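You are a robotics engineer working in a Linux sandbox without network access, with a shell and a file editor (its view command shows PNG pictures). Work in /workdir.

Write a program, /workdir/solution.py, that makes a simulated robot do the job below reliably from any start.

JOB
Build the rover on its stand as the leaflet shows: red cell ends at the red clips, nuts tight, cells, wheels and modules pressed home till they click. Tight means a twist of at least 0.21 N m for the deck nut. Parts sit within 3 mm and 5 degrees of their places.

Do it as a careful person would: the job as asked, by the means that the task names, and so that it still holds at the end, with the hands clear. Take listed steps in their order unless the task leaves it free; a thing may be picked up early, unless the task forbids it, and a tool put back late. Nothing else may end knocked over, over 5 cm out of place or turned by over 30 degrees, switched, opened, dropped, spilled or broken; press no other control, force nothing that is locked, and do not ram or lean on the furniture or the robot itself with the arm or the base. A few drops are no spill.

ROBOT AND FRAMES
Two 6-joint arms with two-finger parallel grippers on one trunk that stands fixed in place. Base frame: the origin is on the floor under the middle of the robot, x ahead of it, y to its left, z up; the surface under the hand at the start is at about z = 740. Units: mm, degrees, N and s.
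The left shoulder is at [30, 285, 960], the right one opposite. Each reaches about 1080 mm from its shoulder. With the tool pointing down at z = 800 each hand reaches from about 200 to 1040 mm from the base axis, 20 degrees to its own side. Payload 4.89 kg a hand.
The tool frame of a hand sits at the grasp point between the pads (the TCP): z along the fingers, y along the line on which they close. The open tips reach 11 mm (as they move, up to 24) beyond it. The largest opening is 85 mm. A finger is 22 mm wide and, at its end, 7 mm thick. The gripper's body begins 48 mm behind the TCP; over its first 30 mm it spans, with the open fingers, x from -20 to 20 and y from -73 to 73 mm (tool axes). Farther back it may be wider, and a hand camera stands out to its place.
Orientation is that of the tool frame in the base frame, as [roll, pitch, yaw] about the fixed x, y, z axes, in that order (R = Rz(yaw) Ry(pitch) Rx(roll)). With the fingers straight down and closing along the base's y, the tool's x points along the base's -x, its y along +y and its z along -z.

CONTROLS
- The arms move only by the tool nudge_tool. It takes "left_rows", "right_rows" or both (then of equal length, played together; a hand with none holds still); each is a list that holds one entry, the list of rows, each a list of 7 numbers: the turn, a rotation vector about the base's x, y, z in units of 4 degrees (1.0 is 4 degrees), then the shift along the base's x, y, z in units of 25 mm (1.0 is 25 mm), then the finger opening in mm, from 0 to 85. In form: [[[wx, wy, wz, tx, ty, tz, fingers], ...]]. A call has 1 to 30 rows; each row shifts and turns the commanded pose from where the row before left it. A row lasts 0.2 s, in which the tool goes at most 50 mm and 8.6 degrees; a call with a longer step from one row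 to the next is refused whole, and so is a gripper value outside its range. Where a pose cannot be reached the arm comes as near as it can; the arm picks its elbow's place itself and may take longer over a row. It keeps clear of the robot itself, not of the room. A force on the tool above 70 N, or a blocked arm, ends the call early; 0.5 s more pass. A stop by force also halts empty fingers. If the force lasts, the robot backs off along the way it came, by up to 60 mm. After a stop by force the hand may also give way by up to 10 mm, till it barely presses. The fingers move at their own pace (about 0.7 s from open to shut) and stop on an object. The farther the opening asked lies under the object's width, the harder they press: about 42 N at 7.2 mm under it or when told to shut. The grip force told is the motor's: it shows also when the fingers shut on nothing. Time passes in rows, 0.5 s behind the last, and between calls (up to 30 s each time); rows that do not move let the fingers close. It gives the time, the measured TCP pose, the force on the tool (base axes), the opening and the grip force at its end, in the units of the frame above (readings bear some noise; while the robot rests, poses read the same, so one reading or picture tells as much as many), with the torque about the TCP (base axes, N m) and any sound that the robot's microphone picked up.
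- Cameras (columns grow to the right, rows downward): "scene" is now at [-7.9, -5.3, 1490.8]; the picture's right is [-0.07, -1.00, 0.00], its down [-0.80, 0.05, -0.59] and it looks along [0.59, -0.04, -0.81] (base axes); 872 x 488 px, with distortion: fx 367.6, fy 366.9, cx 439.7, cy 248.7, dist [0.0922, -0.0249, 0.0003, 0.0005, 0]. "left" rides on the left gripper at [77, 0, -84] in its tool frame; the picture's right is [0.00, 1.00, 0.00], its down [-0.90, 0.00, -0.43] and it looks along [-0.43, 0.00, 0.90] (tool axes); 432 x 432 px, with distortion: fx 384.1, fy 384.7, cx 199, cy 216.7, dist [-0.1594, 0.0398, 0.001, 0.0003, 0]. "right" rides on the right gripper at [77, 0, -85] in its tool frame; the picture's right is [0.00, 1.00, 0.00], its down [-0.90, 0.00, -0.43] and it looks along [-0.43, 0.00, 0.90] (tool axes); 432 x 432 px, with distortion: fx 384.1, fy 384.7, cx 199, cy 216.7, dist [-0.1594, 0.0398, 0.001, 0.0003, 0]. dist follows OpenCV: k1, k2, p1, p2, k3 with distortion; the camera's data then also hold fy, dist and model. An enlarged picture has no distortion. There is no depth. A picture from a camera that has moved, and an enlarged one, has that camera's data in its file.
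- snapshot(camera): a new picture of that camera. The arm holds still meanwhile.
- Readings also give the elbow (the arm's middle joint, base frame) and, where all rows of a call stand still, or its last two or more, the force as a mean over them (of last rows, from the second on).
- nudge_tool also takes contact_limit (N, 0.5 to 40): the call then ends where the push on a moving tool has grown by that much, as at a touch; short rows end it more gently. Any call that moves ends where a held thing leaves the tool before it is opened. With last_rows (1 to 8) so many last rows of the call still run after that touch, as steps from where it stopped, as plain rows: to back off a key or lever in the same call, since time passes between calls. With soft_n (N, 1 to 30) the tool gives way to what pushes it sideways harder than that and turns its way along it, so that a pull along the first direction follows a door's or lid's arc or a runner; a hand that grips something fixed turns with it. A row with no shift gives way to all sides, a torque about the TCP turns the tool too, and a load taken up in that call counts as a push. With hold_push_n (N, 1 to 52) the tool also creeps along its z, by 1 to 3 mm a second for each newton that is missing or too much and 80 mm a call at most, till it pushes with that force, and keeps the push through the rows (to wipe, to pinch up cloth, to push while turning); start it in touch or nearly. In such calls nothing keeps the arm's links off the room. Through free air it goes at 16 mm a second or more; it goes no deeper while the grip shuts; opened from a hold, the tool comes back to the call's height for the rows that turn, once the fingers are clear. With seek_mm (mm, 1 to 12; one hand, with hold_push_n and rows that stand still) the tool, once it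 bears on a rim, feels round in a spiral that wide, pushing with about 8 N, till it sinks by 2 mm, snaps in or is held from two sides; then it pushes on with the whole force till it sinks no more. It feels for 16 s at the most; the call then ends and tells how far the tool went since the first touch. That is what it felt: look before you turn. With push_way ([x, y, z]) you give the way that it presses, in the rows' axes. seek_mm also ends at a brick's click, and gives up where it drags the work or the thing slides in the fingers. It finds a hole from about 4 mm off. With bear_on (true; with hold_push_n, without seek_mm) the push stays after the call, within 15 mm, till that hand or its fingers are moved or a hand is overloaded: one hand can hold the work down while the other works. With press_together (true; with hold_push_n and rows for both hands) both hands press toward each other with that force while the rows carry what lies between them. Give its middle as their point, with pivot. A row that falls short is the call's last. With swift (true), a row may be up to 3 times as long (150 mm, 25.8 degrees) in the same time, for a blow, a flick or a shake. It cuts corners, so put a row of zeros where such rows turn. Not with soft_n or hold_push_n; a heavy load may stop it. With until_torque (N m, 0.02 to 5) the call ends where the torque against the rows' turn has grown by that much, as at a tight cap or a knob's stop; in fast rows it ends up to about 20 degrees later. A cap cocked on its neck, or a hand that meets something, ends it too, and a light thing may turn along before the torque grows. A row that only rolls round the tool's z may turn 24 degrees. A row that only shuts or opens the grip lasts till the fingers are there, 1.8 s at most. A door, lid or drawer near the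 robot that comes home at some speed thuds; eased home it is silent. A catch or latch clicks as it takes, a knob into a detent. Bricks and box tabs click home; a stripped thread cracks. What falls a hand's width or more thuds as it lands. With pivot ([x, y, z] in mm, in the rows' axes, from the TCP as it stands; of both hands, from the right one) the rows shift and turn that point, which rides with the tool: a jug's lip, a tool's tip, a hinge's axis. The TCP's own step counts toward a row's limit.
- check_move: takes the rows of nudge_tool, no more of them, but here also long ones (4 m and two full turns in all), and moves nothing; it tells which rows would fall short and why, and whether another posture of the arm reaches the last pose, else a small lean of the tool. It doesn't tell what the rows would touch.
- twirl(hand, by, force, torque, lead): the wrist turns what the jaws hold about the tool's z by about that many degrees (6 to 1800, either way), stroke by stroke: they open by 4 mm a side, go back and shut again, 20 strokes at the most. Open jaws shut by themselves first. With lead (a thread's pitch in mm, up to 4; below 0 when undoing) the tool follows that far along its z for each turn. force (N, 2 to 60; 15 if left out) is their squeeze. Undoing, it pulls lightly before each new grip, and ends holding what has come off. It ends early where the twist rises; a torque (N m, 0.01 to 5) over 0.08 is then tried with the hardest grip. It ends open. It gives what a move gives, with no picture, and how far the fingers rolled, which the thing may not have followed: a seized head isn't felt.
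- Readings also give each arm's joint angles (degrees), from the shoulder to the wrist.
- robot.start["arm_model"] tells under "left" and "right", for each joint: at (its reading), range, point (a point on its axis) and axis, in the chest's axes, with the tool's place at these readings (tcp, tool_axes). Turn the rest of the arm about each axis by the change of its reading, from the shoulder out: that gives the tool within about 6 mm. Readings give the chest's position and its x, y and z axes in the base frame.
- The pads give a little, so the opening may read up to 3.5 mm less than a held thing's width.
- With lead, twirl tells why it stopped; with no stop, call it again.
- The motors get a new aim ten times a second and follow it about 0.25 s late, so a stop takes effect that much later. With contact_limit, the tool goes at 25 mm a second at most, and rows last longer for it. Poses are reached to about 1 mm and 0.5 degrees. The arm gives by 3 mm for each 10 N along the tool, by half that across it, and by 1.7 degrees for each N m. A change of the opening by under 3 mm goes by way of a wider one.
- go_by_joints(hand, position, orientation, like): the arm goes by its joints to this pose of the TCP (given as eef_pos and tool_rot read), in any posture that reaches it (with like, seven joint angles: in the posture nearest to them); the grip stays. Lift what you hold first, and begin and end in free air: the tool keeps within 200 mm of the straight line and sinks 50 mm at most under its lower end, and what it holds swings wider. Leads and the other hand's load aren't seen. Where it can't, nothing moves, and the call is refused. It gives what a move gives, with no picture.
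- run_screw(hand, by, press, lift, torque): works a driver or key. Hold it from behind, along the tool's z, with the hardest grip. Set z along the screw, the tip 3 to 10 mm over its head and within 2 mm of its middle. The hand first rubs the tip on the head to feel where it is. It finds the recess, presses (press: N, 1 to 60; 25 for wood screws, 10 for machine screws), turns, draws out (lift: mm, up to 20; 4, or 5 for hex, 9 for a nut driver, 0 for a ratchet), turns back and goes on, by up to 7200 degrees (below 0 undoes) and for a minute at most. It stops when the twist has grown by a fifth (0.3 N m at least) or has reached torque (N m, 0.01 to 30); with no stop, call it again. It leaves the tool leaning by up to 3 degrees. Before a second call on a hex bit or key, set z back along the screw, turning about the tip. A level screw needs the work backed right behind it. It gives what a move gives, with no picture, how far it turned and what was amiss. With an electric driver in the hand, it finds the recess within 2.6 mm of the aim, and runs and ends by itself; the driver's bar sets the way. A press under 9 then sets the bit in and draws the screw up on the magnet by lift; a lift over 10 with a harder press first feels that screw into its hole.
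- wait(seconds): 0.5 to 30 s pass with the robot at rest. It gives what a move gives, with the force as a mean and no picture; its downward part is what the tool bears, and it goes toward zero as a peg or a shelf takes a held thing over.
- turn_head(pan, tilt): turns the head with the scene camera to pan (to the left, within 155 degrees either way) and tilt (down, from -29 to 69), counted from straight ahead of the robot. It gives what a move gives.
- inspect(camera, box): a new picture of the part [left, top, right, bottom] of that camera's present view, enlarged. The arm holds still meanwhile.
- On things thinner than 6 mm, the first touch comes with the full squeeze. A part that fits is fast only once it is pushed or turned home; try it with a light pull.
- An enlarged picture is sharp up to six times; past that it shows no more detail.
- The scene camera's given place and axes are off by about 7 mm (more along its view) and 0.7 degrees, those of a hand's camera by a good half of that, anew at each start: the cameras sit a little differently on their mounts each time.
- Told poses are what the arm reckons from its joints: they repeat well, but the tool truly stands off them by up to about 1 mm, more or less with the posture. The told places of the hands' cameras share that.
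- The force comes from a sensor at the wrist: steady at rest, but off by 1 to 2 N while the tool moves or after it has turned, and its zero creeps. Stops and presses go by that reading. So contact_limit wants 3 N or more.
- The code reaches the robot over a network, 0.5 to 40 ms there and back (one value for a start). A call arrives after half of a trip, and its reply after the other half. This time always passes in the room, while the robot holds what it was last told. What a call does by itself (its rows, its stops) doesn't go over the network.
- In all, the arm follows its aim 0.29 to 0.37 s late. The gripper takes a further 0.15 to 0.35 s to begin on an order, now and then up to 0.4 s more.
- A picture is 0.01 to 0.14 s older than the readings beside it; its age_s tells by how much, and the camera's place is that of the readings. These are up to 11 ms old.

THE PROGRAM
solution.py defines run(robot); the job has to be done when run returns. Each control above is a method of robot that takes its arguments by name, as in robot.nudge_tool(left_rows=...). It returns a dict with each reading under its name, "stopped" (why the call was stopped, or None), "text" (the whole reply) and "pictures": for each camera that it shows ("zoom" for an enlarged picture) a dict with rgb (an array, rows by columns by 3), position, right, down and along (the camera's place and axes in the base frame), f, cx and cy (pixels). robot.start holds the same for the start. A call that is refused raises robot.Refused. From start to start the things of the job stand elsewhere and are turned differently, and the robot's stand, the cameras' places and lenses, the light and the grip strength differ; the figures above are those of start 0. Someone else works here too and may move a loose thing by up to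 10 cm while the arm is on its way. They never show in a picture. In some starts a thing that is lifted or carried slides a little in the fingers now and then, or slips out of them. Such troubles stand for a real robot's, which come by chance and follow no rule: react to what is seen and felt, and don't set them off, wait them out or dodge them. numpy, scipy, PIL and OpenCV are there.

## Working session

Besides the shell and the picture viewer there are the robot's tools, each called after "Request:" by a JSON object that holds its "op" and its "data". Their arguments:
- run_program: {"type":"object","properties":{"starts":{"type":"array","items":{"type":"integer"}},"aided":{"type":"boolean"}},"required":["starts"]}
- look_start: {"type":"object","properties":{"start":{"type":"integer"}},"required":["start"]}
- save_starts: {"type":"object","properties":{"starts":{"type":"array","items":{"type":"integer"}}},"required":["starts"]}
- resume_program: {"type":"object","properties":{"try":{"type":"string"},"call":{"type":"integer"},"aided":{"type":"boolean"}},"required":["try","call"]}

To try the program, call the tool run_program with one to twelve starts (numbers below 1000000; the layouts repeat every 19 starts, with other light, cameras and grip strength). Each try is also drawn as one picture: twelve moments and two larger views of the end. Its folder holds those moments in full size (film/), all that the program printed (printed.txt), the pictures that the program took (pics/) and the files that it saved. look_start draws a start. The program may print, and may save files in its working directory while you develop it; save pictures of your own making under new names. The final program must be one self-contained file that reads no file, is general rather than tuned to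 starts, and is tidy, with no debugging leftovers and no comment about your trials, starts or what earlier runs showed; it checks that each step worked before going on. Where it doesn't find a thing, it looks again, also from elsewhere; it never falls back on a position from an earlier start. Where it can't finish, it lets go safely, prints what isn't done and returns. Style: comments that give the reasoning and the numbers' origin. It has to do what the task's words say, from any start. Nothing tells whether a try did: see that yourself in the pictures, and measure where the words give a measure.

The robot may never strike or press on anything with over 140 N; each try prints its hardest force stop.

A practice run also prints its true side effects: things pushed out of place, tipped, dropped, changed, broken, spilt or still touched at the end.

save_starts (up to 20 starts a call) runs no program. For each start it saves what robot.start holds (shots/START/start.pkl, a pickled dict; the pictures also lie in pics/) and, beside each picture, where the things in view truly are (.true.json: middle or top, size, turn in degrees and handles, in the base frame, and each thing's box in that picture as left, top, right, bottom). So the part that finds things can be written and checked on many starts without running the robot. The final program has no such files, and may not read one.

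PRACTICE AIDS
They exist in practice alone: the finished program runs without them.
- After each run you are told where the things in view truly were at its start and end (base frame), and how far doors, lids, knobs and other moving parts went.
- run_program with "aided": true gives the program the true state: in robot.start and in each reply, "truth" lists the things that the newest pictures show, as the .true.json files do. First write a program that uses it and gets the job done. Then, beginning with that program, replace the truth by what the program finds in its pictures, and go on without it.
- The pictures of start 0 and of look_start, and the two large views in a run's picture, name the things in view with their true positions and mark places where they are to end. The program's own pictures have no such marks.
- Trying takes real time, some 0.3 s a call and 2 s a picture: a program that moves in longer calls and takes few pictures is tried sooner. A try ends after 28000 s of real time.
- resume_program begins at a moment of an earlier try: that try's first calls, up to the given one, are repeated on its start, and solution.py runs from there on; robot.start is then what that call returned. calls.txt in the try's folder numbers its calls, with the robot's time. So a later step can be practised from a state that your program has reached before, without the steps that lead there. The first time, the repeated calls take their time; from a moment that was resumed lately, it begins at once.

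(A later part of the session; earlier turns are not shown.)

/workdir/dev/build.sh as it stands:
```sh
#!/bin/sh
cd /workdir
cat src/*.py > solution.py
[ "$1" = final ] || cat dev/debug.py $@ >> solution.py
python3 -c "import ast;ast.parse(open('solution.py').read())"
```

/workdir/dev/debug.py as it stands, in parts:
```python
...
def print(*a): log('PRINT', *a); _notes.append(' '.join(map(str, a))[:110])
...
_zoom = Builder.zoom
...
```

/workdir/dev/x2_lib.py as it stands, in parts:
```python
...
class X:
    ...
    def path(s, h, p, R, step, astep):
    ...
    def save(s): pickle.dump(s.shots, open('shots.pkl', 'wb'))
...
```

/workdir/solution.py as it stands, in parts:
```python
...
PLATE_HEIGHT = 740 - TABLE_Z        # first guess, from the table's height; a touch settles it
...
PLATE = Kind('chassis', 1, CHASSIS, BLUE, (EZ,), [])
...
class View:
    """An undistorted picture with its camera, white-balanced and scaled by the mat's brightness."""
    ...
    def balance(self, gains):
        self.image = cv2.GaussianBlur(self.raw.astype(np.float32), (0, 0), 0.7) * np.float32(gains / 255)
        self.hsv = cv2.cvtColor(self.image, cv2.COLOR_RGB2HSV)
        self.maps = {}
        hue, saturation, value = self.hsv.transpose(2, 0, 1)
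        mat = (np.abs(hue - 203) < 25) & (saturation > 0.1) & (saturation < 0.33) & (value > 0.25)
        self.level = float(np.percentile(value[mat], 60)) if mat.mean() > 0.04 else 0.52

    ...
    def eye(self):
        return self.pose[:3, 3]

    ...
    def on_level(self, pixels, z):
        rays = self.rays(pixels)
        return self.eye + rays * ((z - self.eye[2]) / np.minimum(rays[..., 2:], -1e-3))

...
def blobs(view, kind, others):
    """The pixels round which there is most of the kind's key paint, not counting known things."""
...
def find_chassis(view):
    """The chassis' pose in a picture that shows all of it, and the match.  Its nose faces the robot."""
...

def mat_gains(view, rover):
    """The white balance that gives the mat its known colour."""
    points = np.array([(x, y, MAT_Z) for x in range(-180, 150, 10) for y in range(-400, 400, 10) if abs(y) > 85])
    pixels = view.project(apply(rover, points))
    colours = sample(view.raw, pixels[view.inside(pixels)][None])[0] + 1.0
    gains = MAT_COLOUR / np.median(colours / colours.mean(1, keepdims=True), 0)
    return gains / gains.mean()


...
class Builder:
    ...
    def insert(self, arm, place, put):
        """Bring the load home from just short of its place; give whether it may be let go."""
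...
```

View /workdir/tmp/v.png

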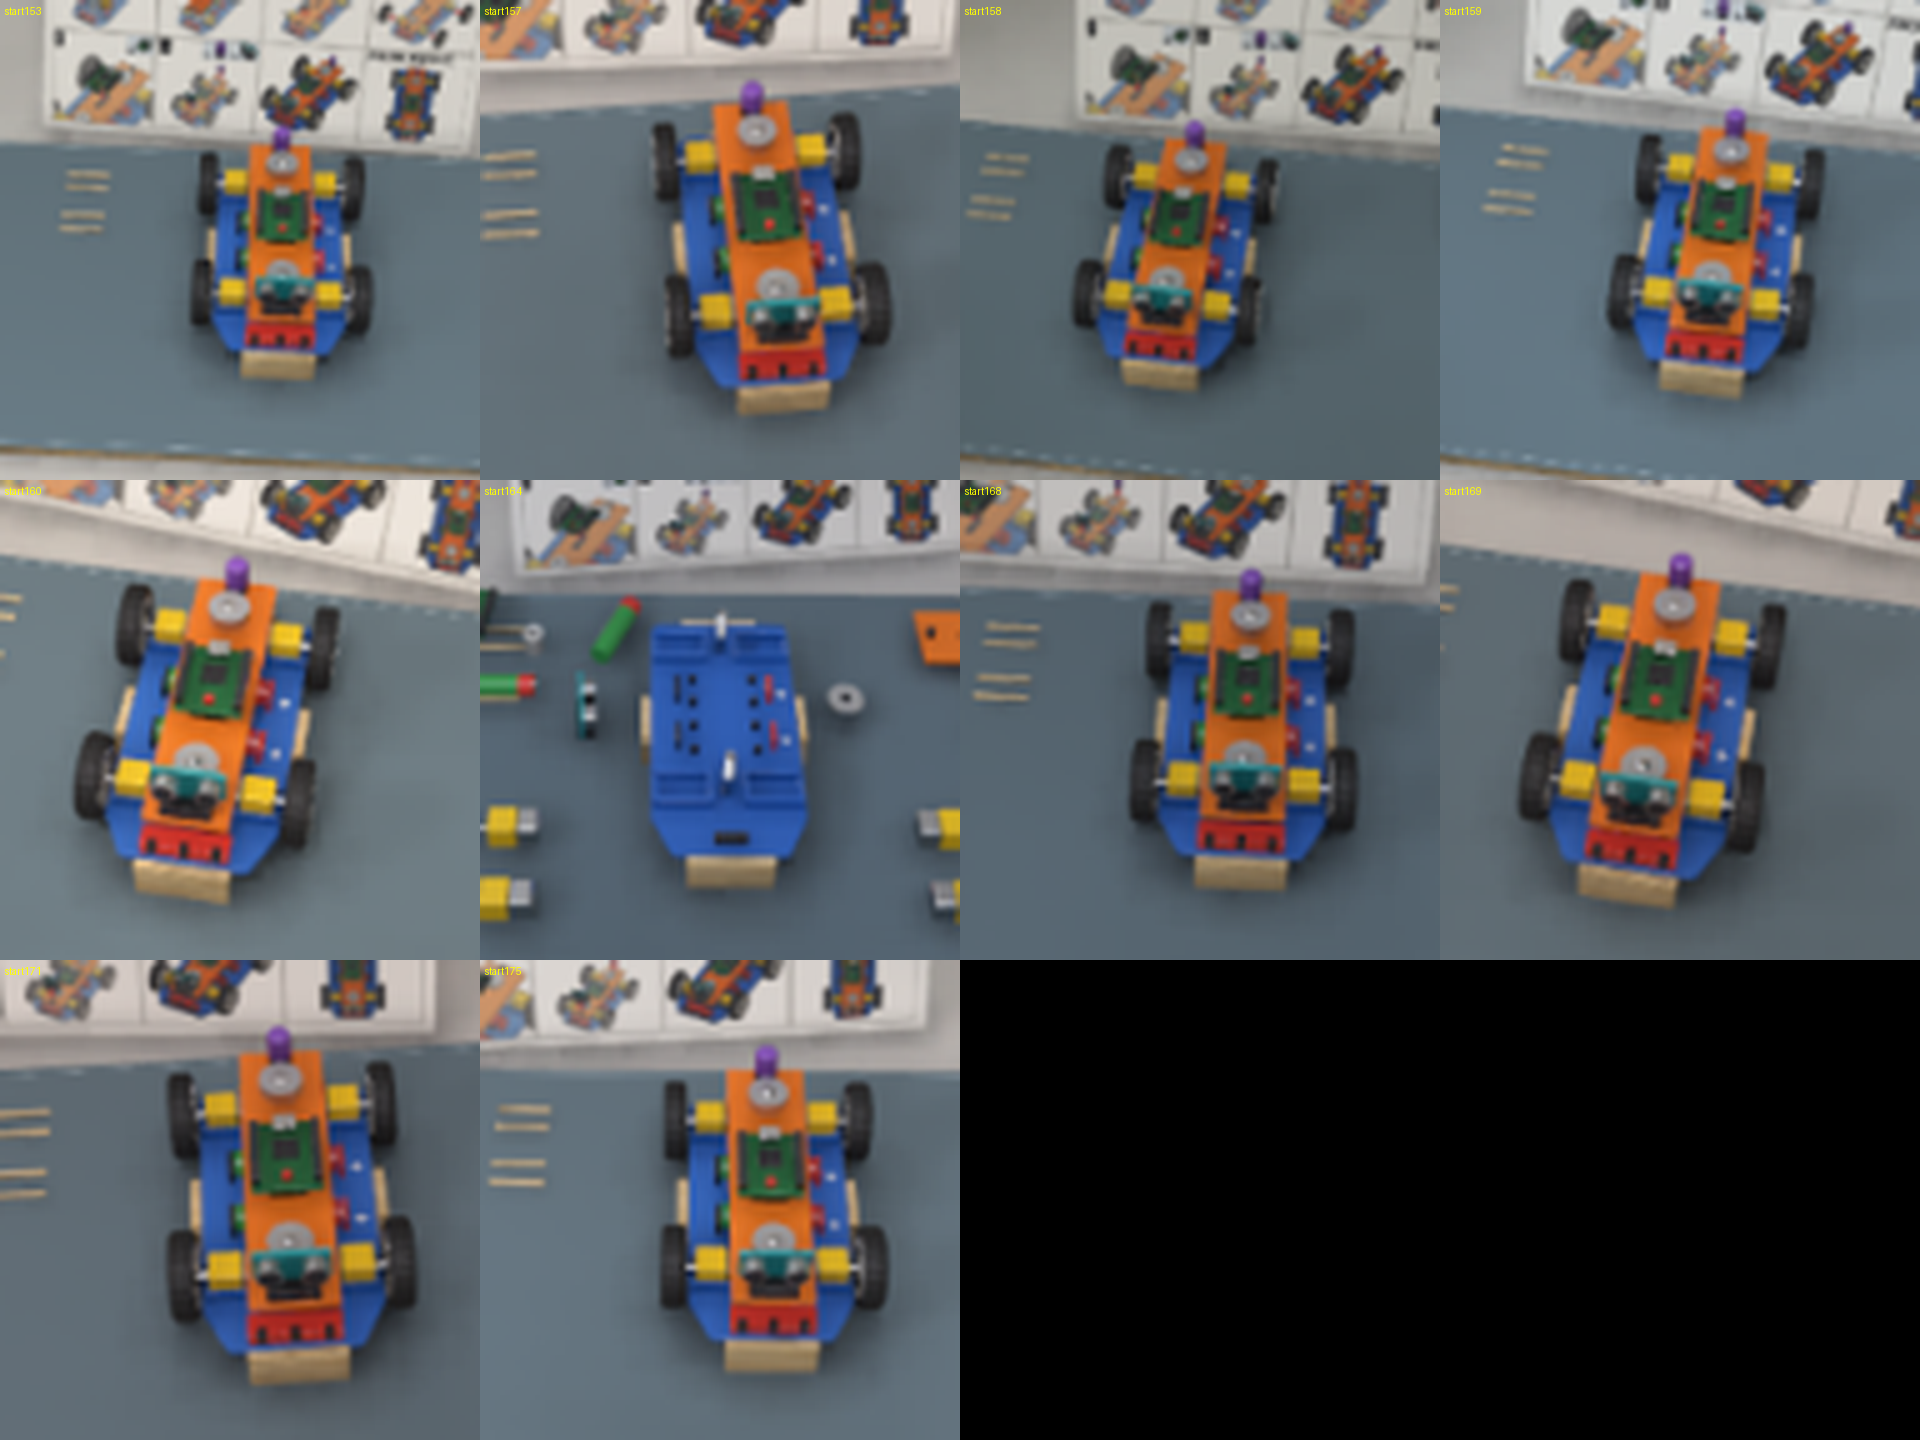

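View /workdir/tmp/v2.png

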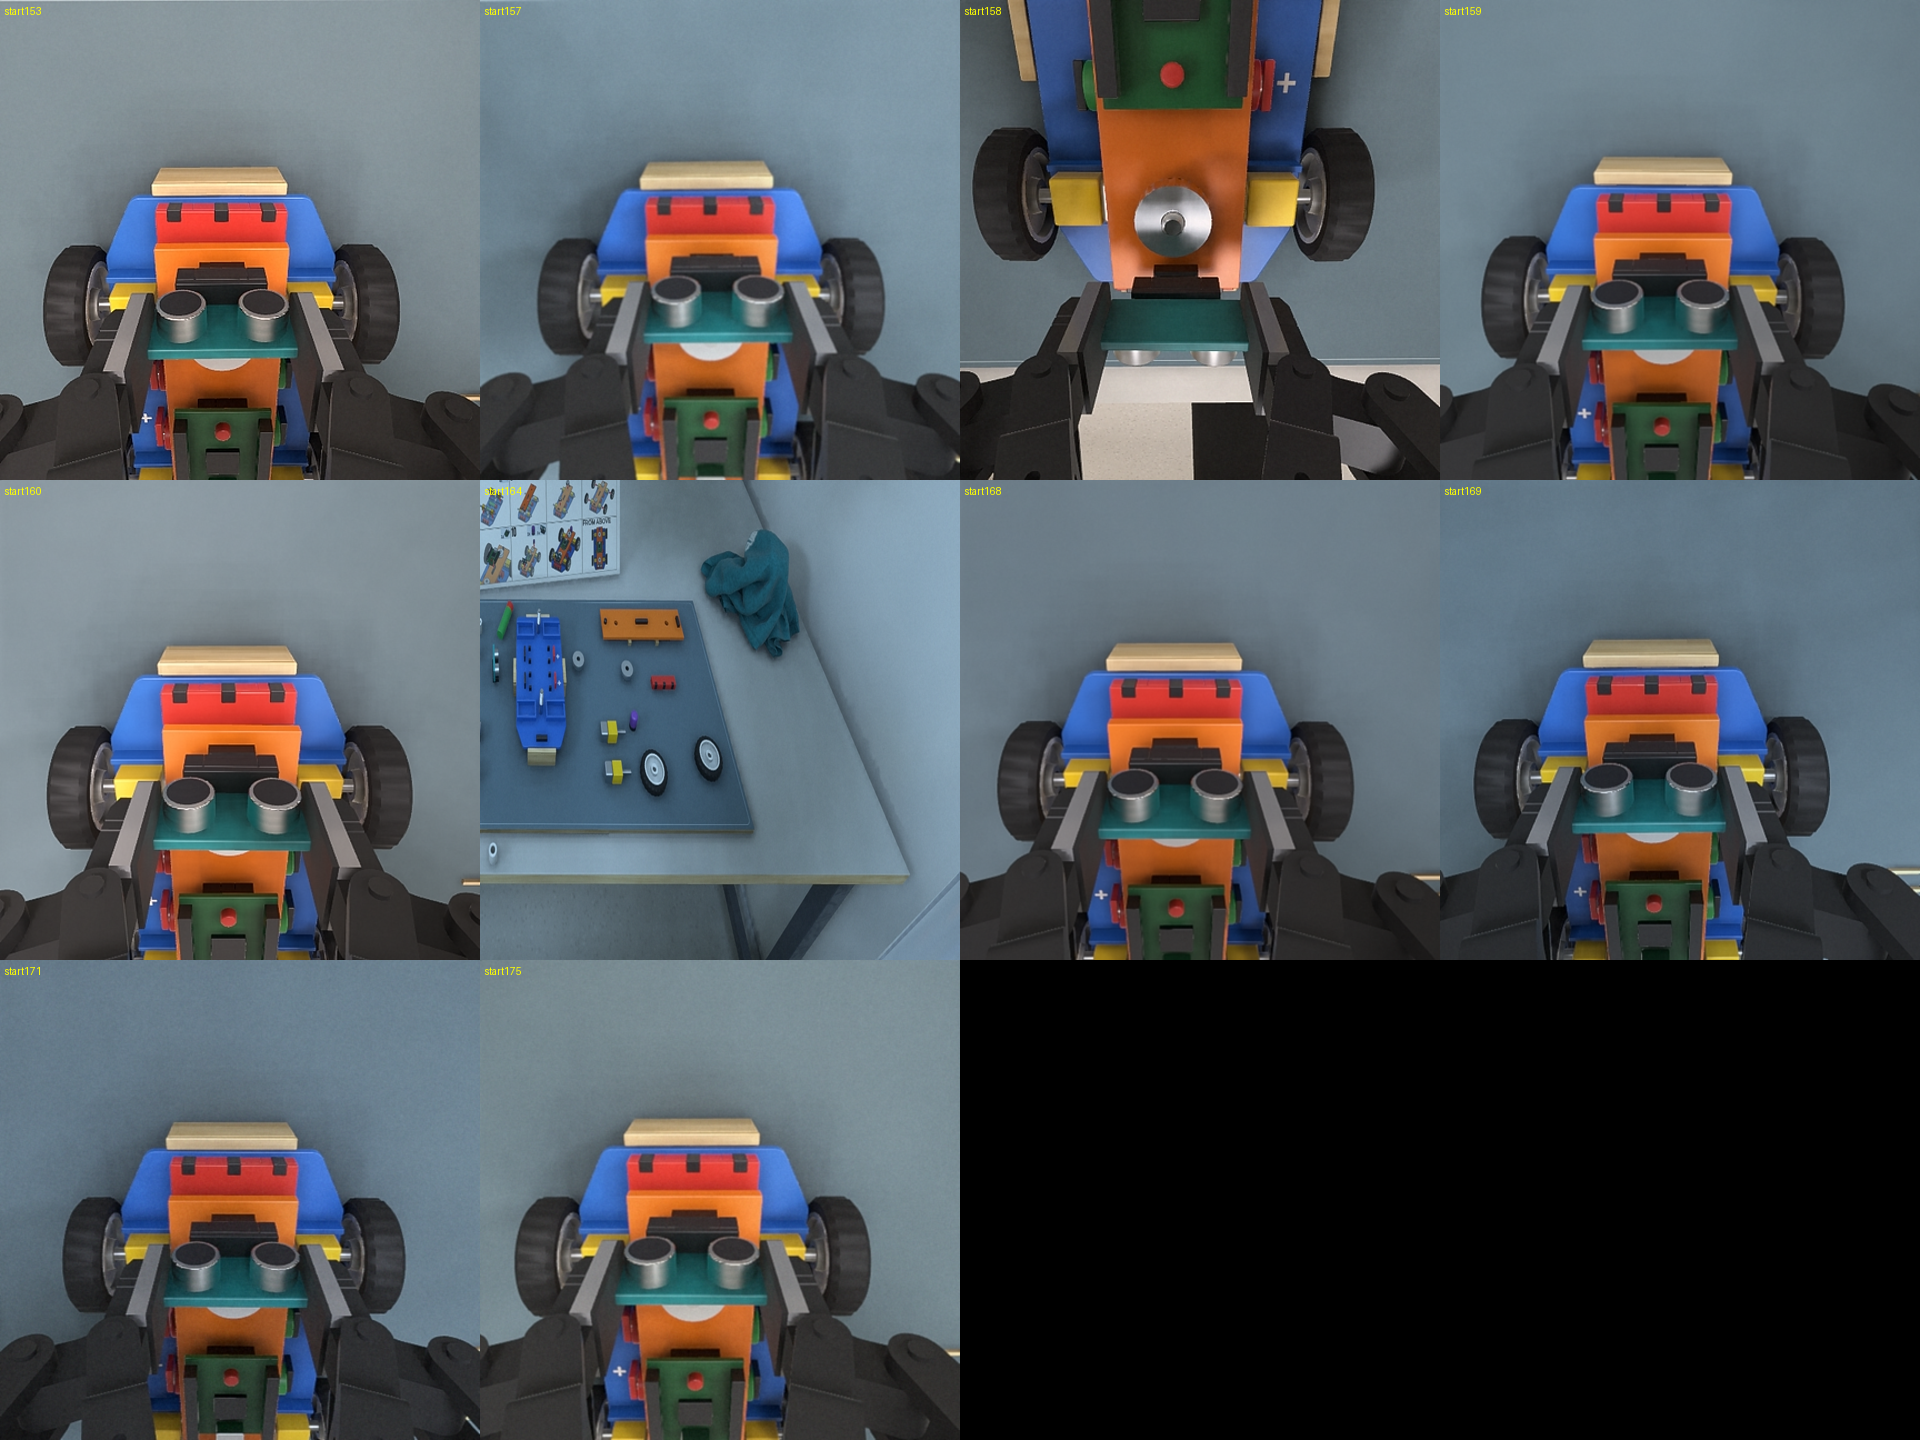

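```bash
cd /workdir && python3 -c "
from PIL import Image
import glob
fs=['runs/028_start164/pics/%s.png'%n for n in ['003_scene','004_zoom','008_scene','009_zoom']]
ims=[Image.open(f).convert('RGB') for f in fs]
print([i.size for i in ims])
W=Image.new('RGB',(1744,1100))
for k,i in enumerate(ims):
    i.thumbnail((872,550)); W.paste(i,((k%2)*872,(k//2)*550))
W.save('tmp/v3.png')
"; grep -n "^class View" -A135 solution.py; ls -la runs/ | grep 028; nproc
```

```text
[(872, 488), (872, 487), (872, 488), (872, 487)]
371:class View:
372-    """An undistorted picture with its camera, white-balanced and scaled by the mat's brightness."""
373-
374-    def __init__(self, picture, mount=np.eye(4), gains=np.ones(3), hands=None):
375-        axes = np.array([picture['right'], picture['down'], picture['along']]).T
376-        self.told = frame(picture['position'], Rotation.from_matrix(axes).as_matrix())
377-        self.pose = self.told @ mount
378-        self.f, self.centre = picture['f'], np.array([picture['cx'], picture['cy']])
379-        self.raw, self.hands = picture['rgb'], hands
380-        self.size = np.array(self.raw.shape[1::-1])
381-        self.over_mat, self.glare = np.ones(self.raw.shape[:2], np.float32), False
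382-        self.balance(gains)
383-
384-    def balance(self, gains):
385-        self.image = cv2.GaussianBlur(self.raw.astype(np.float32), (0, 0), 0.7) * np.float32(gains / 255)
386-        self.hsv = cv2.cvtColor(self.image, cv2.COLOR_RGB2HSV)
387-        self.maps = {}
388-        hue, saturation, value = self.hsv.transpose(2, 0, 1)
389-        mat = (np.abs(hue - 203) < 25) & (saturation > 0.1) & (saturation < 0.33) & (value > 0.25)
390-        self.level = float(np.percentile(value[mat], 60)) if mat.mean() > 0.04 else 0.52
391-
392-    def lenient(self, light=1.0):
393-        """The same view for a part that is known to be there and gets that share of the light.
394-
395-        A flat face that mirrors a lamp loses its colour; a search can't allow for that, a measurement can.
396-        """
397-        view = copy.copy(self)
398-        view.level, view.maps, view.glare = light * self.level, {}, True
399-        return view
400-
401-    @property
402-    def eye(self):
403-        return self.pose[:3, 3]
404-
405-    def project(self, points):
406-        local = apply(inverse(self.pose), points)
407-        return local[..., :2] / np.maximum(local[..., 2:], 1) * self.f + self.centre
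408-
409-    def rays(self, pixels):
410-        plane = (np.asarray(pixels, float) - self.centre) / self.f
411-        return unit(np.concatenate([plane, np.ones_like(plane[..., :1])], -1)) @ self.pose[:3, :3].T
412-
413-    def on_level(self, pixels, z):
414-        rays = self.rays(pixels)
415-        return self.eye + rays * ((z - self.eye[2]) / np.minimum(rays[..., 2:], -1e-3))
416-
417-    def inside(self, pixels, margin=0):
418-        within = (pixels >= margin) & (pixels <= self.size - 1 - margin)
419-        return within[..., 0] & within[..., 1]
420-
421-    def scale(self, point):
422-        """Pixels per mm at that point."""
423-        return self.f / max(apply(inverse(self.pose), point)[2], 1)
424-
425-    def fineness(self):
426-        """Pixels per mm on the mat, in the middle of the picture."""
427-        return max(0.5, self.scale(self.on_level(self.size / 2, PLATE_HEIGHT + MAT_Z)))
428-
429-    def set_mat(self, mat):
430-        """Note which pixels have the mat behind them, and not the table, which is nearly white."""
431-        coarse = np.stack(np.meshgrid(*(np.arange(1, n, 3) for n in self.size)), -1)
432-        local = apply(inverse(mat.poses[0]), self.on_level(coarse, mat.poses[0, 2, 3] + mat.halves[0, 2]))
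433-        within = (np.abs(local[..., :2]) < mat.halves[0, :2] - 2).all(-1)
434-        self.over_mat = cv2.resize(np.float32(within), tuple(map(int, self.size)))
435-
436-    def telling(self, paint):
437-        """For each pixel, 1 if finding that paint there means something: on the table, white has to stand out."""
438-        if paint != WHITE or self.over_mat.min() == 1:
439-            return np.ones_like(self.over_mat)
440-        return np.maximum(self.over_mat, self.oddness())
441-
442-    def oddness(self):
443-        """How unlike each pixel is to all that lie 22 mm from it: 1 on a small thing, 0 along an edge."""
444-        if NOTHING not in self.maps:
445-            value = cv2.GaussianBlur(self.hsv[..., 2], (0, 0), self.fineness())
446-            reach, least = int(22 * self.fineness()), np.inf
447-            padded = np.pad(value, reach, 'edge')
448-            for angle in np.radians(np.arange(0, 360, 6)):
449-                row, column = (reach + round(reach * part) for part in (np.sin(angle), np.cos(angle)))
450-                least = np.minimum(least, np.abs(padded[row:, column:][:self.size[1], :self.size[0]] - value))
451-            self.maps[NOTHING] = np.float32(ramp(least / self.level, 0.01, 0.06))
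452-        return self.maps[NOTHING]
453-
454-    def likeness(self, paint):
455-        """For each pixel, from 0 to 1, how well it passes for that paint."""
456-        if paint not in self.maps:
457-            hue, saturation, value = self.hsv.transpose(2, 0, 1)
458-            bright = value / self.level
459-            if paint in HUES:
460-                middle, tolerance, pale = HUES[paint]
461-                off = np.abs((hue - middle + 180) % 360 - 180)
462-                like = (ramp(off, 1.7 * tolerance, tolerance) * ramp(saturation, pale - 0.08, pale + 0.06)
463-                        * ramp(bright, 0.15, 0.3))
464-            elif paint == BLACK:
465-                chroma = saturation * bright
466-                like = ramp(bright, 0.95, 0.6) * np.maximum(ramp(chroma, 0.2, 0.1), ramp(bright, 0.65, 0.4))
467-            elif paint == WHITE:
468-                warm = np.abs(hue - 203) > 45                   # the mat is always bluish
469-                like = ramp(bright, 0.7, 1.0) * ramp(saturation, np.where(warm, 0.26, 0.17), np.where(warm, 0.16, 0.09))
470-            elif paint == HOLE:                                 # darker than what lies within 5 mm
471-                size = 2 * int(5 * self.fineness()) + 1
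472-                like = ramp(value / np.maximum(cv2.dilate(value, np.ones((size, size))), 0.01), 0.9, 0.65)
473-            else:
474-                like = np.full_like(hue, 0.5)
475-            self.maps[paint] = like.astype(np.float32)
476-        return self.maps[paint]
477-
478-    def passing(self, paint):
479-        """Like likeness, but in a lenient view the paint may also be paled to a tint or a grey."""
480-        if not self.glare or paint >= WHITE:
481-            return self.likeness(paint)
482-        if (paint, WHITE) not in self.maps:
483-            hue, saturation, value = self.hsv.transpose(2, 0, 1)
484-            like = 0.45 * ramp(saturation, 0.14, 0.09)
485-            if paint in HUES:
486-                middle, tolerance, _ = HUES[paint]
487-                off = np.abs((hue - middle + 180) % 360 - 180)
488-                like = np.maximum(like, 0.9 * ramp(off, 1.7 * tolerance, tolerance) * ramp(saturation, 0.06, 0.16))
489-            self.maps[paint, WHITE] = np.float32(np.maximum(like * ramp(value / self.level, 0.5, 0.8), self.likeness(paint)))
490-        return self.maps[paint, WHITE]
491-
492-
493-def sample(image, pixels):
494-    pixels = pixels.astype(np.float32)
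495-    return cv2.remap(image, pixels[..., 0], pixels[..., 1], cv2.INTER_LINEAR, borderMode=cv2.BORDER_REPLICATE)
496-
497-
498-class Outline:
499-    """The colour borders that a solid should show in a view, and where the picture has them.
500-
501-    shift is how far (pixels, along normals) each border really lies from where it is expected,
502-    weight how clear it is, and slope the change of shift per mm that its point moves.
503-    """
504-
505-    def __init__(self, view, solid, reach, others=None):
506-        scale = view.scale(solid.poses[:, :3, 3].mean(0))
drwxr-xr-x   4 agent agent 4096 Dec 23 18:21 028_start153
drwxr-xr-x   4 agent agent 4096 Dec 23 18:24 028_start157
drwxr-xr-x   4 agent agent 4096 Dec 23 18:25 028_start158
drwxr-xr-x   4 agent agent 4096 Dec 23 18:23 028_start159
drwxr-xr-x   4 agent agent 4096 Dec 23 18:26 028_start160
drwxr-xr-x   4 agent agent 4096 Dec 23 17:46 028_start164
drwxr-xr-x   4 agent agent 4096 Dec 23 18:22 028_start168
drwxr-xr-x   4 agent agent 4096 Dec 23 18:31 028_start169
drwxr-xr-x   4 agent agent 4096 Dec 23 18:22 028_start171
drwxr-xr-x   4 agent agent 4096 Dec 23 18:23 028_start175
2
```

View /workdir/tmp/v3.png

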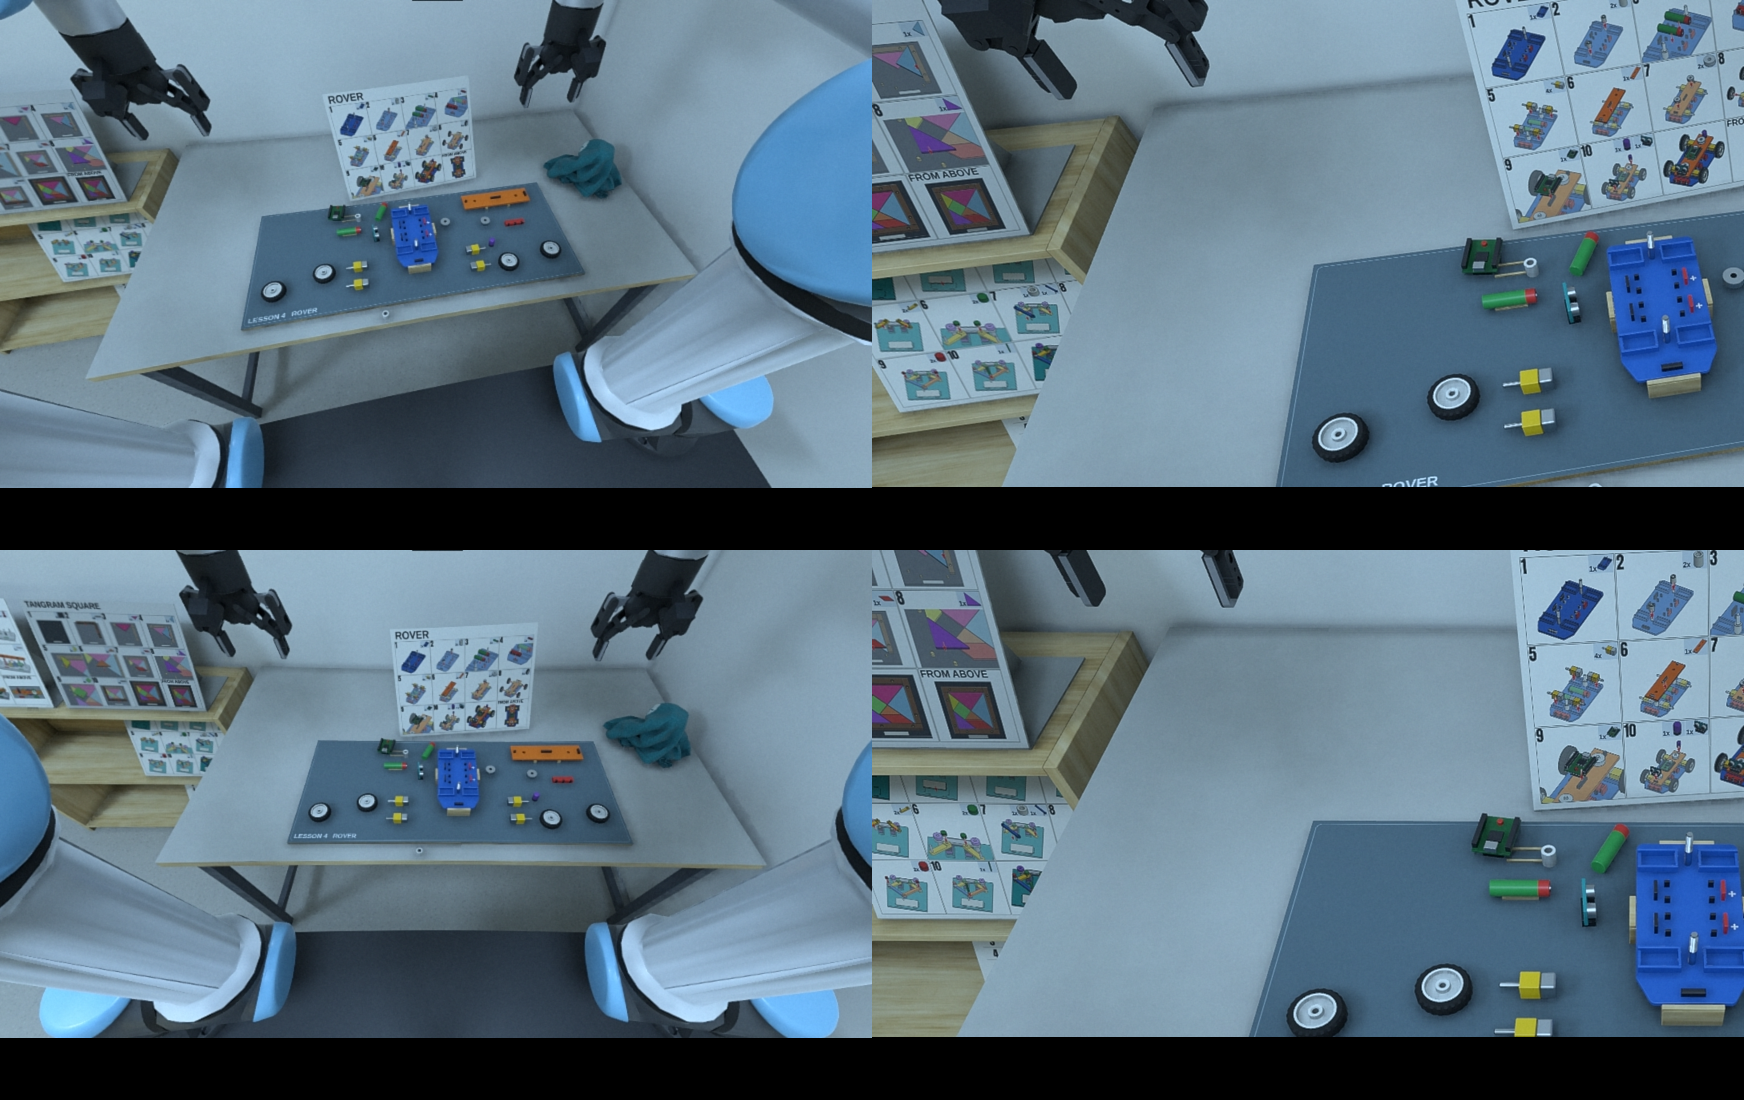

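```bash
cd /workdir && grep -n "def zoom" -A22 solution.py; grep -n "scene_gains" solution.py; grep -n "^HUES" -A8 solution.py; grep -n "^MAT_COLOUR" solution.py; cat runs/028_start164/pics/003_scene.json | head -50; for d in runs/*; do echo "$(stat -c '%y' $d | cut -c12-19) $d"; done | tail -75 | column -c 200; ls tmp/*.py dev | head -80
```

```text
1503:    def zoom(self, centre, xs, ys, zs):
1504-        """An enlarged view from the head of a region round a point."""
1505-        pixels = self.wide.project(centre + np.array(list(itertools.product(xs, ys, zs))))
1506-        box = np.clip([pixels.min(0) - 5, pixels.max(0) + 5], 0, self.wide.size).astype(int).ravel().tolist()
1507-        return View(self.robot.inspect(camera='scene', box=box)['pictures']['zoom'], self.scene_mount, self.scene_gains)
1508-
1509-    def overview(self):
1510-        """Views of the mat's two halves and of the table round them."""
1511-        return [self.zoom(self.bench.rover[:3, 3], (-280, 230), (-60 * side, 540 * side), (TABLE_Z, 0)) for side in (1, -1)]
1512-
1513-    def find_rover(self):
1514-        """Find the chassis and the leaflet from the head, turning it if need be; give the view."""
1515-        for head in (None, (0, 55), (25, 55), (-25, 55), (0, 40)):
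1516-            if head:
1517-                self.robot.turn_head(pan=head[0], tilt=head[1])
1518-            self.wide = View(self.robot.snapshot(camera='scene')['pictures']['scene'])
1519-            spots = self.wide.on_level(blobs(self.wide, PLATE, None), PLATE_HEIGHT)
1520-            for spot in spots[np.linalg.norm(spots[:, :2] - (600, 0), axis=1) < 400][:2]:
1521-                view = self.zoom(spot, (-150, 400), (-250, 250), (TABLE_Z, 120))
1522-                rover, score = find_chassis(view)
1523-                if score > LIKELY:
1524-                    self.scene_gains = mat_gains(view, rover)
1525-                    view.balance(self.scene_gains)
1432:        self.scene_mount, self.scene_gains = np.eye(4), np.ones(3)
1507:        return View(self.robot.inspect(camera='scene', box=box)['pictures']['zoom'], self.scene_mount, self.scene_gains)
1524:                    self.scene_gains = mat_gains(view, rover)
1525:                    view.balance(self.scene_gains)
367:HUES = {BLUE: (218, 16, 0.40), RED: (358, 12, 0.38), ORANGE: (25, 9, 0.45), YELLOW: (52, 11, 0.40),
368-        GREEN: (135, 22, 0.28), TEAL: (179, 12, 0.40), PURPLE: (274, 22, 0.28), WOOD: (39, 10, 0.18)}
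369-
370-
371-class View:
372-    """An undistorted picture with its camera, white-balanced and scaled by the mat's brightness."""
373-
374-    def __init__(self, picture, mount=np.eye(4), gains=np.ones(3), hands=None):
375-        axes = np.array([picture['right'], picture['down'], picture['along']]).T
364:MAT_COLOUR = np.array([0.80, 0.92, 1.0])        # the mat's slate blue in neutral light
{"position": [-9.4, -14.3, 1490.3], "right": [-0.1837, -0.983, 0.0], "down": [-0.7954, 0.1486, -0.5875], "along": [0.5775, -0.1079, -0.8092], "f": 328.6, "cx": 439.7, "cy": 248.7, "fy": 328.0, "dist": [0.0922, -0.0249, 0.0003, 0.0005, 0], "model": "radial", "age_s": 0.044}tmp/a.py
tmp/d.py
tmp/e1.py
tmp/ed.py
tmp/edit1.py
tmp/final_019.py
tmp/final_028.py
tmp/mont.py
tmp/p1.py
tmp/p2.py
tmp/probe_curve.py
tmp/probe_scatter.py
tmp/t.py
tmp/t1.py
tmp/t2.py
tmp/t3.py
tmp/t4.py
tmp/t5.py
tmp/t6.py
tmp/t_body.py
tmp/t_chk.py
tmp/t_end.py
tmp/t_fing.py
tmp/t_fing2.py
tmp/t_fing3.py
tmp/t_in.py
tmp/t_mot.py
tmp/t_ng.py
tmp/t_ng2.py
tmp/t_odd.py
tmp/t_one.py
tmp/t_pock.py
tmp/t_q.py
tmp/t_rv.py
tmp/t_sw.py
tmp/t_tr.py
tmp/t_ups.py
tmp/t_ups2.py
tmp/t_w.py

dev:
build.sh
crops.py
debug.py
dims.py
drops.py
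drops2.py
e1.py
e2.py
e3.py
e4.py
fast.py
ins.py
kin0.py
lg.sh
load.py
motors.py
rebench.py
show.py
sub.py
survey_only.py
t1.py
t2.py
t_ev.py
t_fake.py
t_measure.py
t_plan.py
t_sight.py
t_survey.py
t_truth.py
t_white.py
tri.py
view.py
x2_lib.py
x_lib.pybash: column: command not found
```

```bash
cd /workdir && cat > tmp/t_cast.py <<'EOF'
import sys, json, glob, os, numpy as np, cv2, time
sys.path.insert(0,'/workdir')
import solution as S
from PIL import Image
def load(p):
    j=json.load(open(p[:-4]+'.json')); j['rgb']=np.array(Image.open(p).convert('RGB')); 
    if 'dist' in j and j['dist'] is not None: pass
    return j
def grey(view):
    px=view.raw.reshape(-1,3).astype(float)[::7]
    px=px[(px.min(1)>60)&(px.max(1)<250)]
    g=1/np.median(px/px.mean(1,keepdims=True),0)
    return g/g.mean()
seen=set()
for d in sorted(glob.glob('runs/*_start*'))[::-1]:
    n=d.split('start')[1]
    if n in seen: continue
    fs=sorted(glob.glob(d+'/pics/0*_scene.png'))
    if not fs: continue
    seen.add(n)
    p=fs[1] if len(fs)>1 and int(os.path.basename(fs[1])[:3])<8 else fs[0]
    v=S.View(load(p))
    out=[]
    g=grey(v)
    for gains in (np.ones(3),g):
        v.balance(gains)
        sp=v.on_level(S.blobs(v,S.PLATE,None),S.PLATE_HEIGHT)
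        sp=sp[np.linalg.norm(sp[:,:2]-(600,0),axis=1)<400][:2]
        out.append(np.round(sp[:,:2]).astype(int).tolist())
    print(d,os.path.basename(p),np.round(g,2),out)
EOF
timeout 100 python3 tmp/t_cast.py
```

```text
runs/028_start175 003_scene.png [1. 1. 1.] [[[598, -49]], [[598, -49]]]
runs/028_start171 003_scene.png [0.96 1.01 1.03] [[[604, -1], [537, 0]], [[604, -1], [537, -3]]]
runs/028_start169 003_scene.png [0.94 1.01 1.05] [[[553, 68], [485, 64]], [[553, 68], [485, 64]]]
runs/028_start168 003_scene.png [0.98 1.   1.02] [[[635, 0]], [[635, -3]]]
runs/028_start164 003_scene.png [1.16 0.97 0.87] [[[618, 310], [416, -343]], [[547, -43]]]
runs/028_start160 004_scene.png [0.97 0.99 1.03] [[[598, 110], [539, 106]], [[598, 110], [539, 106]]]
runs/028_start159 003_scene.png [1.01 0.99 1.  ] [[[620, 49]], [[620, 49]]]
runs/028_start158 003_scene.png [0.96 1.   1.05] [[[552, 105]], [[552, 105]]]
runs/028_start157 004_scene.png [0.95 1.01 1.04] [[[485, -89]], [[485, -92]]]
runs/028_start153 003_scene.png [0.96 0.99 1.05] [[[655, -48]], [[655, -48]]]
runs/027_start8 004_scene.png [0.95 0.99 1.06] [[[568, 106]], [[569, 103]]]
runs/027_start6 003_scene.png [0.98 1.   1.02] [[[610, 98], [551, 96]], [[610, 98], [551, 96]]]
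runs/027_start5 004_scene.png [0.95 1.   1.04] [[[502, -86], [430, -87]], [[502, -86], [430, -87]]]
runs/027_start36 003_scene.png [0.99 1.   1.01] [[[542, 71]], [[537, 70]]]
runs/027_start35 003_scene.png [0.95 0.99 1.05] [[[618, -3]], [[618, -3]]]
runs/027_start26 003_scene.png [1. 1. 1.] [[[648, 57]], [[648, 57]]]
runs/027_start12 003_scene.png [0.93 1.01 1.07] [[[589, -59]], [[589, -59]]]
runs/027_start1 003_scene.png [0.97 1.   1.02] [[[680, -42]], [[680, -42]]]
runs/019_start150 003_scene.png [0.98 0.99 1.03] [[[530, 62]], [[526, 62]]]
runs/019_start147 003_scene.png [0.97 0.99 1.03] [[[545, 19]], [[545, 19]]]
runs/019_start144 003_scene.png [0.99 1.02 0.98] [[[614, 58]], [[618, 58]]]
runs/019_start142 003_scene.png [1. 1. 1.] [[[551, -52], [463, -52]], [[551, -52], [463, -52]]]
runs/019_start135 003_scene.png [1.04 0.99 0.97] [[[545, -102], [478, -103]], [[545, -102], [478, -103]]]
runs/019_start133 003_scene.png [0.91 0.99 1.1 ] [[[601, 11]], [[601, 8], [534, 6]]]
runs/019_start132 003_scene.png [0.97 1.   1.02] [[[621, -28]], [[621, -28]]]
runs/019_start129 003_scene.png [0.98 1.01 1.01] [[[494, 61]], [[490, 61]]]
runs/019_start127 003_scene.png [0.98 0.98 1.04] [[[556, -41]], [[556, -41]]]
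runs/019_start124 004_scene.png [0.99 1.   1.01] [[[527, -51], [451, -54]], [[527, -51], [451, -54]]]
runs/019_start118 003_scene.png [1.01 1.01 0.97] [[[588, -49]], [[588, -49]]]
runs/019_start117 003_scene.png [0.97 0.99 1.04] [[[606, -50]], [[585, -53]]]
runs/018_start93 003_scene.png [0.95 1.   1.05] [[[501, 67]], [[501, 67]]]
runs/018_start54 003_scene.png [0.99 1.   1.01] [[[606, 6]], [[606, 6]]]
runs/018_start46 004_scene.png [0.96 0.99 1.04] [[[569, 111]], [[569, 111]]]
runs/018_start38 003_scene.png [1.04 1.   0.96] [[[575, -3]], [[575, -3]]]
runs/017_start74 003_scene.png [1.02 0.99 0.99] [[[556, 43], [486, 37]], [[556, 43], [486, 37]]]
runs/017_start45 003_scene.png [0.98 1.   1.02] [[[625, 62]], [[625, 62]]]
runs/017_start39 003_scene.png [0.96 0.99 1.05] [[[682, -43]], [[677, -43]]]
runs/017_start37 003_scene.png [0.97 0.99 1.05] [[[634, -41]], [[634, -41]]]
runs/014_start49 003_scene.png [0.99 1.   1.01] [[[620, 50]], [[620, 50]]]
runs/013_start55 003_scene.png [0.97 1.01 1.02] [[[514, 52]], [[514, 52]]]
runs/013_start52 003_scene.png [0.99 1.   1.02] [[[563, 9], [482, 7]], [[563, 9], [482, 7]]]
runs/013_start47 003_scene.png [0.97 0.99 1.04] [[[509, -30]], [[509, -30]]]
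runs/013_start40 003_scene.png [0.98 1.   1.02] [[[515, -106]], [[515, -106]]]
runs/012_start34 003_scene.png [0.97 0.99 1.04] [[[517, 60], [435, 56]], [[517, 60], [435, 59]]]
runs/012_start32 003_scene.png [0.91 1.   1.09] [[[591, -42]], [[586, -41]]]
runs/011_start33 003_scene.png [0.96 1.01 1.03] [[[509, -3]], [[509, -3]]]
runs/011_start30 003_scene.png [0.93 1.   1.07] [[[633, 57]], [[633, 57]]]
runs/011_start29 004_scene.png [0.95 0.99 1.07] [[[502, -37], [419, -40]], [[505, -39], [419, -40]]]
runs/011_start28 003_scene.png [0.97 1.   1.03] [[[555, -37]], [[551, -36]]]
runs/011_start27 004_scene.png [0.98 1.01 1.02] [[[578, 115]], [[578, 115]]]
runs/011_start22 003_scene.png [0.99 1.   1.01] [[[607, -49]], [[607, -49]]]
runs/011_start21 003_scene.png [0.94 1.   1.07] [[[554, -100], [482, -101]], [[550, -102], [482, -101]]]
runs/011_start20 003_scene.png [1.04 0.98 0.98] [[[660, -32]], [[660, -32]]]
runs/011_start19 003_scene.png [0.98 1.   1.03] [[[576, 7]], [[576, 7]]]
runs/010_start4 003_scene.png [0.95 0.99 1.06] [[[609, -47], [536, -48]], [[609, -47], [536, -48]]]
runs/007_start9 000_scene.png [1.02 1.02 0.95] [[[555, -43], [492, -45]], [[555, -43], [492, -45]]]
runs/007_start3 000_scene.png [1.07 0.98 0.95] [[[642, -40], [617, 284]], [[642, -40]]]
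runs/007_start17 000_scene.png [1.01 1.   0.99] [[[564, 69], [480, 63]], [[564, 69], [480, 63]]]
runs/007_start14 000_scene.png [0.99 0.99 1.01] [[[516, 3]], [[516, 3]]]
runs/007_start11 000_scene.png [1.03 1.01 0.96] [[[607, 57]], [[620, 54]]]
runs/007_start10 000_scene.png [0.92 1.02 1.06] [[[507, -40], [432, -42]], [[506, -42], [432, -45]]]
runs/007_start0 000_scene.png [0.98 1.01 1.02] [[[586, 10]], [[586, 10]]]
```

```bash
cd /workdir && python3 - <<'EOF'
import glob,re
for f in glob.glob('src/*.py'):
    s=open(f).read(); t=s
    s=s.replace('''            self.wide = View(self.robot.snapshot(camera='scene')['pictures']['scene'])
            spots = self.wide.on_level(blobs(self.wide, PLATE, None), PLATE_HEIGHT)
''','''            self.wide = View(self.robot.snapshot(camera='scene')['pictures']['scene'])
            self.scene_gains = room_gains(self.wide)    # under a blue cast the mat would pass for the chassis
            self.wide.balance(self.scene_gains)
            spots = self.wide.on_level(blobs(self.wide, PLATE, None), PLATE_HEIGHT)
''')
    s=s.replace('''def mat_gains(view, rover):
''','''def room_gains(view):
    """A rough white balance from a wide view: table, walls and arms, which fill most of it, are grey."""
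    colours = view.raw.reshape(-1, 3)[::7] + 1.0
    clear = (colours.min(1) > 60) & (colours.max(1) < 250)          # neither lost in grain nor clipped
    colours = colours[clear] if clear.mean() > 0.1 else colours
    gains = 1 / np.median(colours / colours.mean(1, keepdims=True), 0)
    return gains / gains.mean()


def mat_gains(view, rover):
''')
    if s!=t: open(f,'w').write(s); print('edited',f)
EOF
sh dev/build.sh final; diff tmp/final_028.py solution.py; cp solution.py tmp/final_029.py
for d in runs/0{10,11,12,13,14,17,18,19,25,27,28}_start*; do echo "$d $(stat -c '%w' $d | cut -c12-19) $(stat -c '%y' $d | cut -c12-19) calls $(wc -l < $d/calls.txt)"; done | awk '{k=substr($1,6,3); n[k]++; if(!(k in a)||$3<a[k])a[k]=$3; if($3>b[k])b[k]=$3; if(!(k in c)||$2<c[k])c[k]=$2} END{for(k in n)print k,n[k],"birth",c[k],"first end",a[k],"last end",b[k]}' | sort; ls -la --time-style=full-iso runs | grep -v start | head -20
cat > tmp/t_cast2.py <<'EOF'
import sys, json, glob, os, numpy as np, cv2, time
sys.path.insert(0,'/workdir')
import solution as S
from PIL import Image
def load(p):
    j=json.load(open(p[:-4]+'.json')); j['rgb']=np.array(Image.open(p).convert('RGB')); return j
for d in sorted(glob.glob('runs/028_start*')+glob.glob('runs/019_start*'))[int(sys.argv[1])::2]:
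    fs=sorted(glob.glob(d+'/pics/0*_scene.png')); zs=sorted(glob.glob(d+'/pics/0*_zoom.png'))
    g=S.room_gains(S.View(load(fs[1])))
    out=[]
    for gains in (np.ones(3),g):
        r,s=S.find_chassis(S.View(load(zs[0]),np.eye(4),gains))
        out.append((np.round(r[:3,3],1).tolist(),round(float(np.degrees(np.arctan2(r[1,0],r[0,0]))),1),round(float(s),2)))
    print(d,np.round(g,2),*out,flush=True)
EOF
(OMP_NUM_THREADS=1 timeout 45 python3 tmp/t_cast2.py 0 & OMP_NUM_THREADS=1 timeout 45 python3 tmp/t_cast2.py 1; wait)
```

```text
edited src/60_build.py
edited src/30_bench.py
759a760,768
> def room_gains(view):
>     """A rough white balance from a wide view: table, walls and arms, which fill most of it, are grey."""
>     colours = view.raw.reshape(-1, 3)[::7] + 1.0
>     clear = (colours.min(1) > 60) & (colours.max(1) < 250)          # neither lost in grain nor clipped
>     colours = colours[clear] if clear.mean() > 0.1 else colours
>     gains = 1 / np.median(colours / colours.mean(1, keepdims=True), 0)
>     return gains / gains.mean()
> 
> 
1518a1528,1529
>             self.scene_gains = room_gains(self.wide)    # under a blue cast the mat would pass for the chassis
>             self.wide.balance(self.scene_gains)
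010 4 birth 00:32:04 first end 00:50:23 last end 01:47:22
011 12 birth 02:06:08 first end 02:08:06 last end 02:11:17
012 4 birth 02:15:25 first end 02:18:11 last end 02:18:23
013 4 birth 03:08:15 first end 03:20:29 last end 04:06:43
014 4 birth 04:17:34 first end 04:57:17 last end 07:05:07
017 4 birth 09:33:15 first end 09:42:29 last end 09:44:23
018 4 birth 10:13:23 first end 10:43:36 last end 10:47:41
019 12 birth 11:37:53 first end 12:17:34 last end 12:25:06
025 8 birth 14:18:27 first end 14:33:57 last end 15:14:17
027 8 birth 15:36:58 first end 16:23:20 last end 17:38:29
028 10 birth 17:42:44 first end 17:46:24 last end 18:31:59
total 420
drwxr-xr-x 105 agent agent 4096 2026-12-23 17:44:01.745746689 +0000 .
drwxr-xr-x  10 agent agent 4096 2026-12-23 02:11:28.781746689 +0000 ..
runs/019_start118 [1.01 1.01 0.97] ([582.4, -54.5, 781.0], -0.1, 0.41) ([582.4, -54.5, 781.0], -0.1, 0.43)
runs/019_start117 [0.97 0.99 1.04] ([618.3, -56.8, 781.0], -1.2, 0.32) ([618.4, -56.8, 781.0], -1.2, 0.31)
runs/019_start124 [0.99 1.   1.01] ([505.2, -57.9, 781.0], -0.5, 0.29) ([505.1, -57.9, 781.0], -0.5, 0.29)
runs/019_start127 [0.98 0.98 1.04] ([580.3, -44.6, 781.0], 0.2, 0.37) ([580.3, -44.6, 781.0], 0.2, 0.36)
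runs/019_start129 [0.98 1.01 1.01] ([485.5, 58.2, 781.0], 0.1, 0.42) ([485.5, 58.2, 781.0], 0.1, 0.42)
runs/019_start132 [0.97 1.   1.02] ([640.2, -31.8, 781.0], 0.9, 0.39) ([640.2, -31.8, 781.0], 0.9, 0.38)
runs/019_start133 [0.91 0.99 1.1 ] ([585.3, 2.3, 781.0], 0.8, 0.52) ([585.2, 2.4, 781.0], 0.8, 0.42)
runs/019_start135 [1.04 0.99 0.97] ([530.1, -106.6, 781.0], 0.2, 0.39) ([530.1, -106.6, 781.0], 0.2, 0.42)
runs/019_start142 [1. 1. 1.] ([527.6, -59.7, 781.0], -1.2, 0.36) ([527.6, -59.7, 781.0], -1.2, 0.36)
runs/019_start144 [1.   1.02 0.98] ([639.4, 55.7, 781.0], -0.1, 0.44) ([639.4, 55.7, 781.0], -0.1, 0.44)
runs/019_start147 [0.97 0.99 1.03] ([544.9, 13.3, 781.0], 0.6, 0.35) ([544.9, 13.3, 781.0], 0.6, 0.33)
runs/019_start150 [0.98 0.99 1.03] ([546.1, 59.9, 781.0], 0.3, 0.35) ([546.1, 59.9, 781.0], 0.3, 0.33)
runs/028_start153 [0.96 0.99 1.04] ([673.0, -49.9, 781.0], 0.0, 0.42) ([673.0, -49.9, 781.0], 0.0, 0.41)
runs/028_start157 [0.95 1.01 1.04] ([478.2, -97.5, 781.0], -0.1, 0.29) ([478.1, -97.4, 781.0], -0.1, 0.28)
runs/028_start158 [0.96 1.   1.05] ([576.9, 101.8, 781.0], 0.1, 0.43) ([576.9, 101.8, 781.0], 0.1, 0.41)
runs/028_start159 [1.01 0.99 1.  ] ([639.3, 46.3, 781.0], 0.2, 0.38) ([639.3, 46.3, 781.0], 0.2, 0.39)
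runs/028_start160 [0.97 0.99 1.03] ([588.2, 104.4, 781.0], 0.1, 0.43) ([588.2, 104.3, 781.0], 0.1, 0.41)
runs/028_start168 [0.98 1.   1.02] ([634.9, -6.7, 781.0], 0.1, 0.45) ([634.9, -6.7, 781.0], 0.1, 0.44)
runs/028_start164 [1.16 0.97 0.87] ([605.7, 307.1, 781.0], -0.3, 0.05) ([574.1, -48.1, 781.0], 0.2, 0.28)
runs/028_start171 [0.96 1.01 1.03] ([589.5, -6.2, 781.0], -0.2, 0.39) ([589.5, -6.2, 781.0], -0.2, 0.38)
runs/028_start169 [0.94 1.01 1.05] ([538.0, 61.5, 781.0], -0.1, 0.36) ([538.0, 61.5, 781.0], -0.1, 0.33)
runs/028_start175 [1. 1. 1.] ([596.2, -53.6, 781.0], 0.3, 0.46) ([596.2, -53.6, 781.0], 0.3, 0.46)
```

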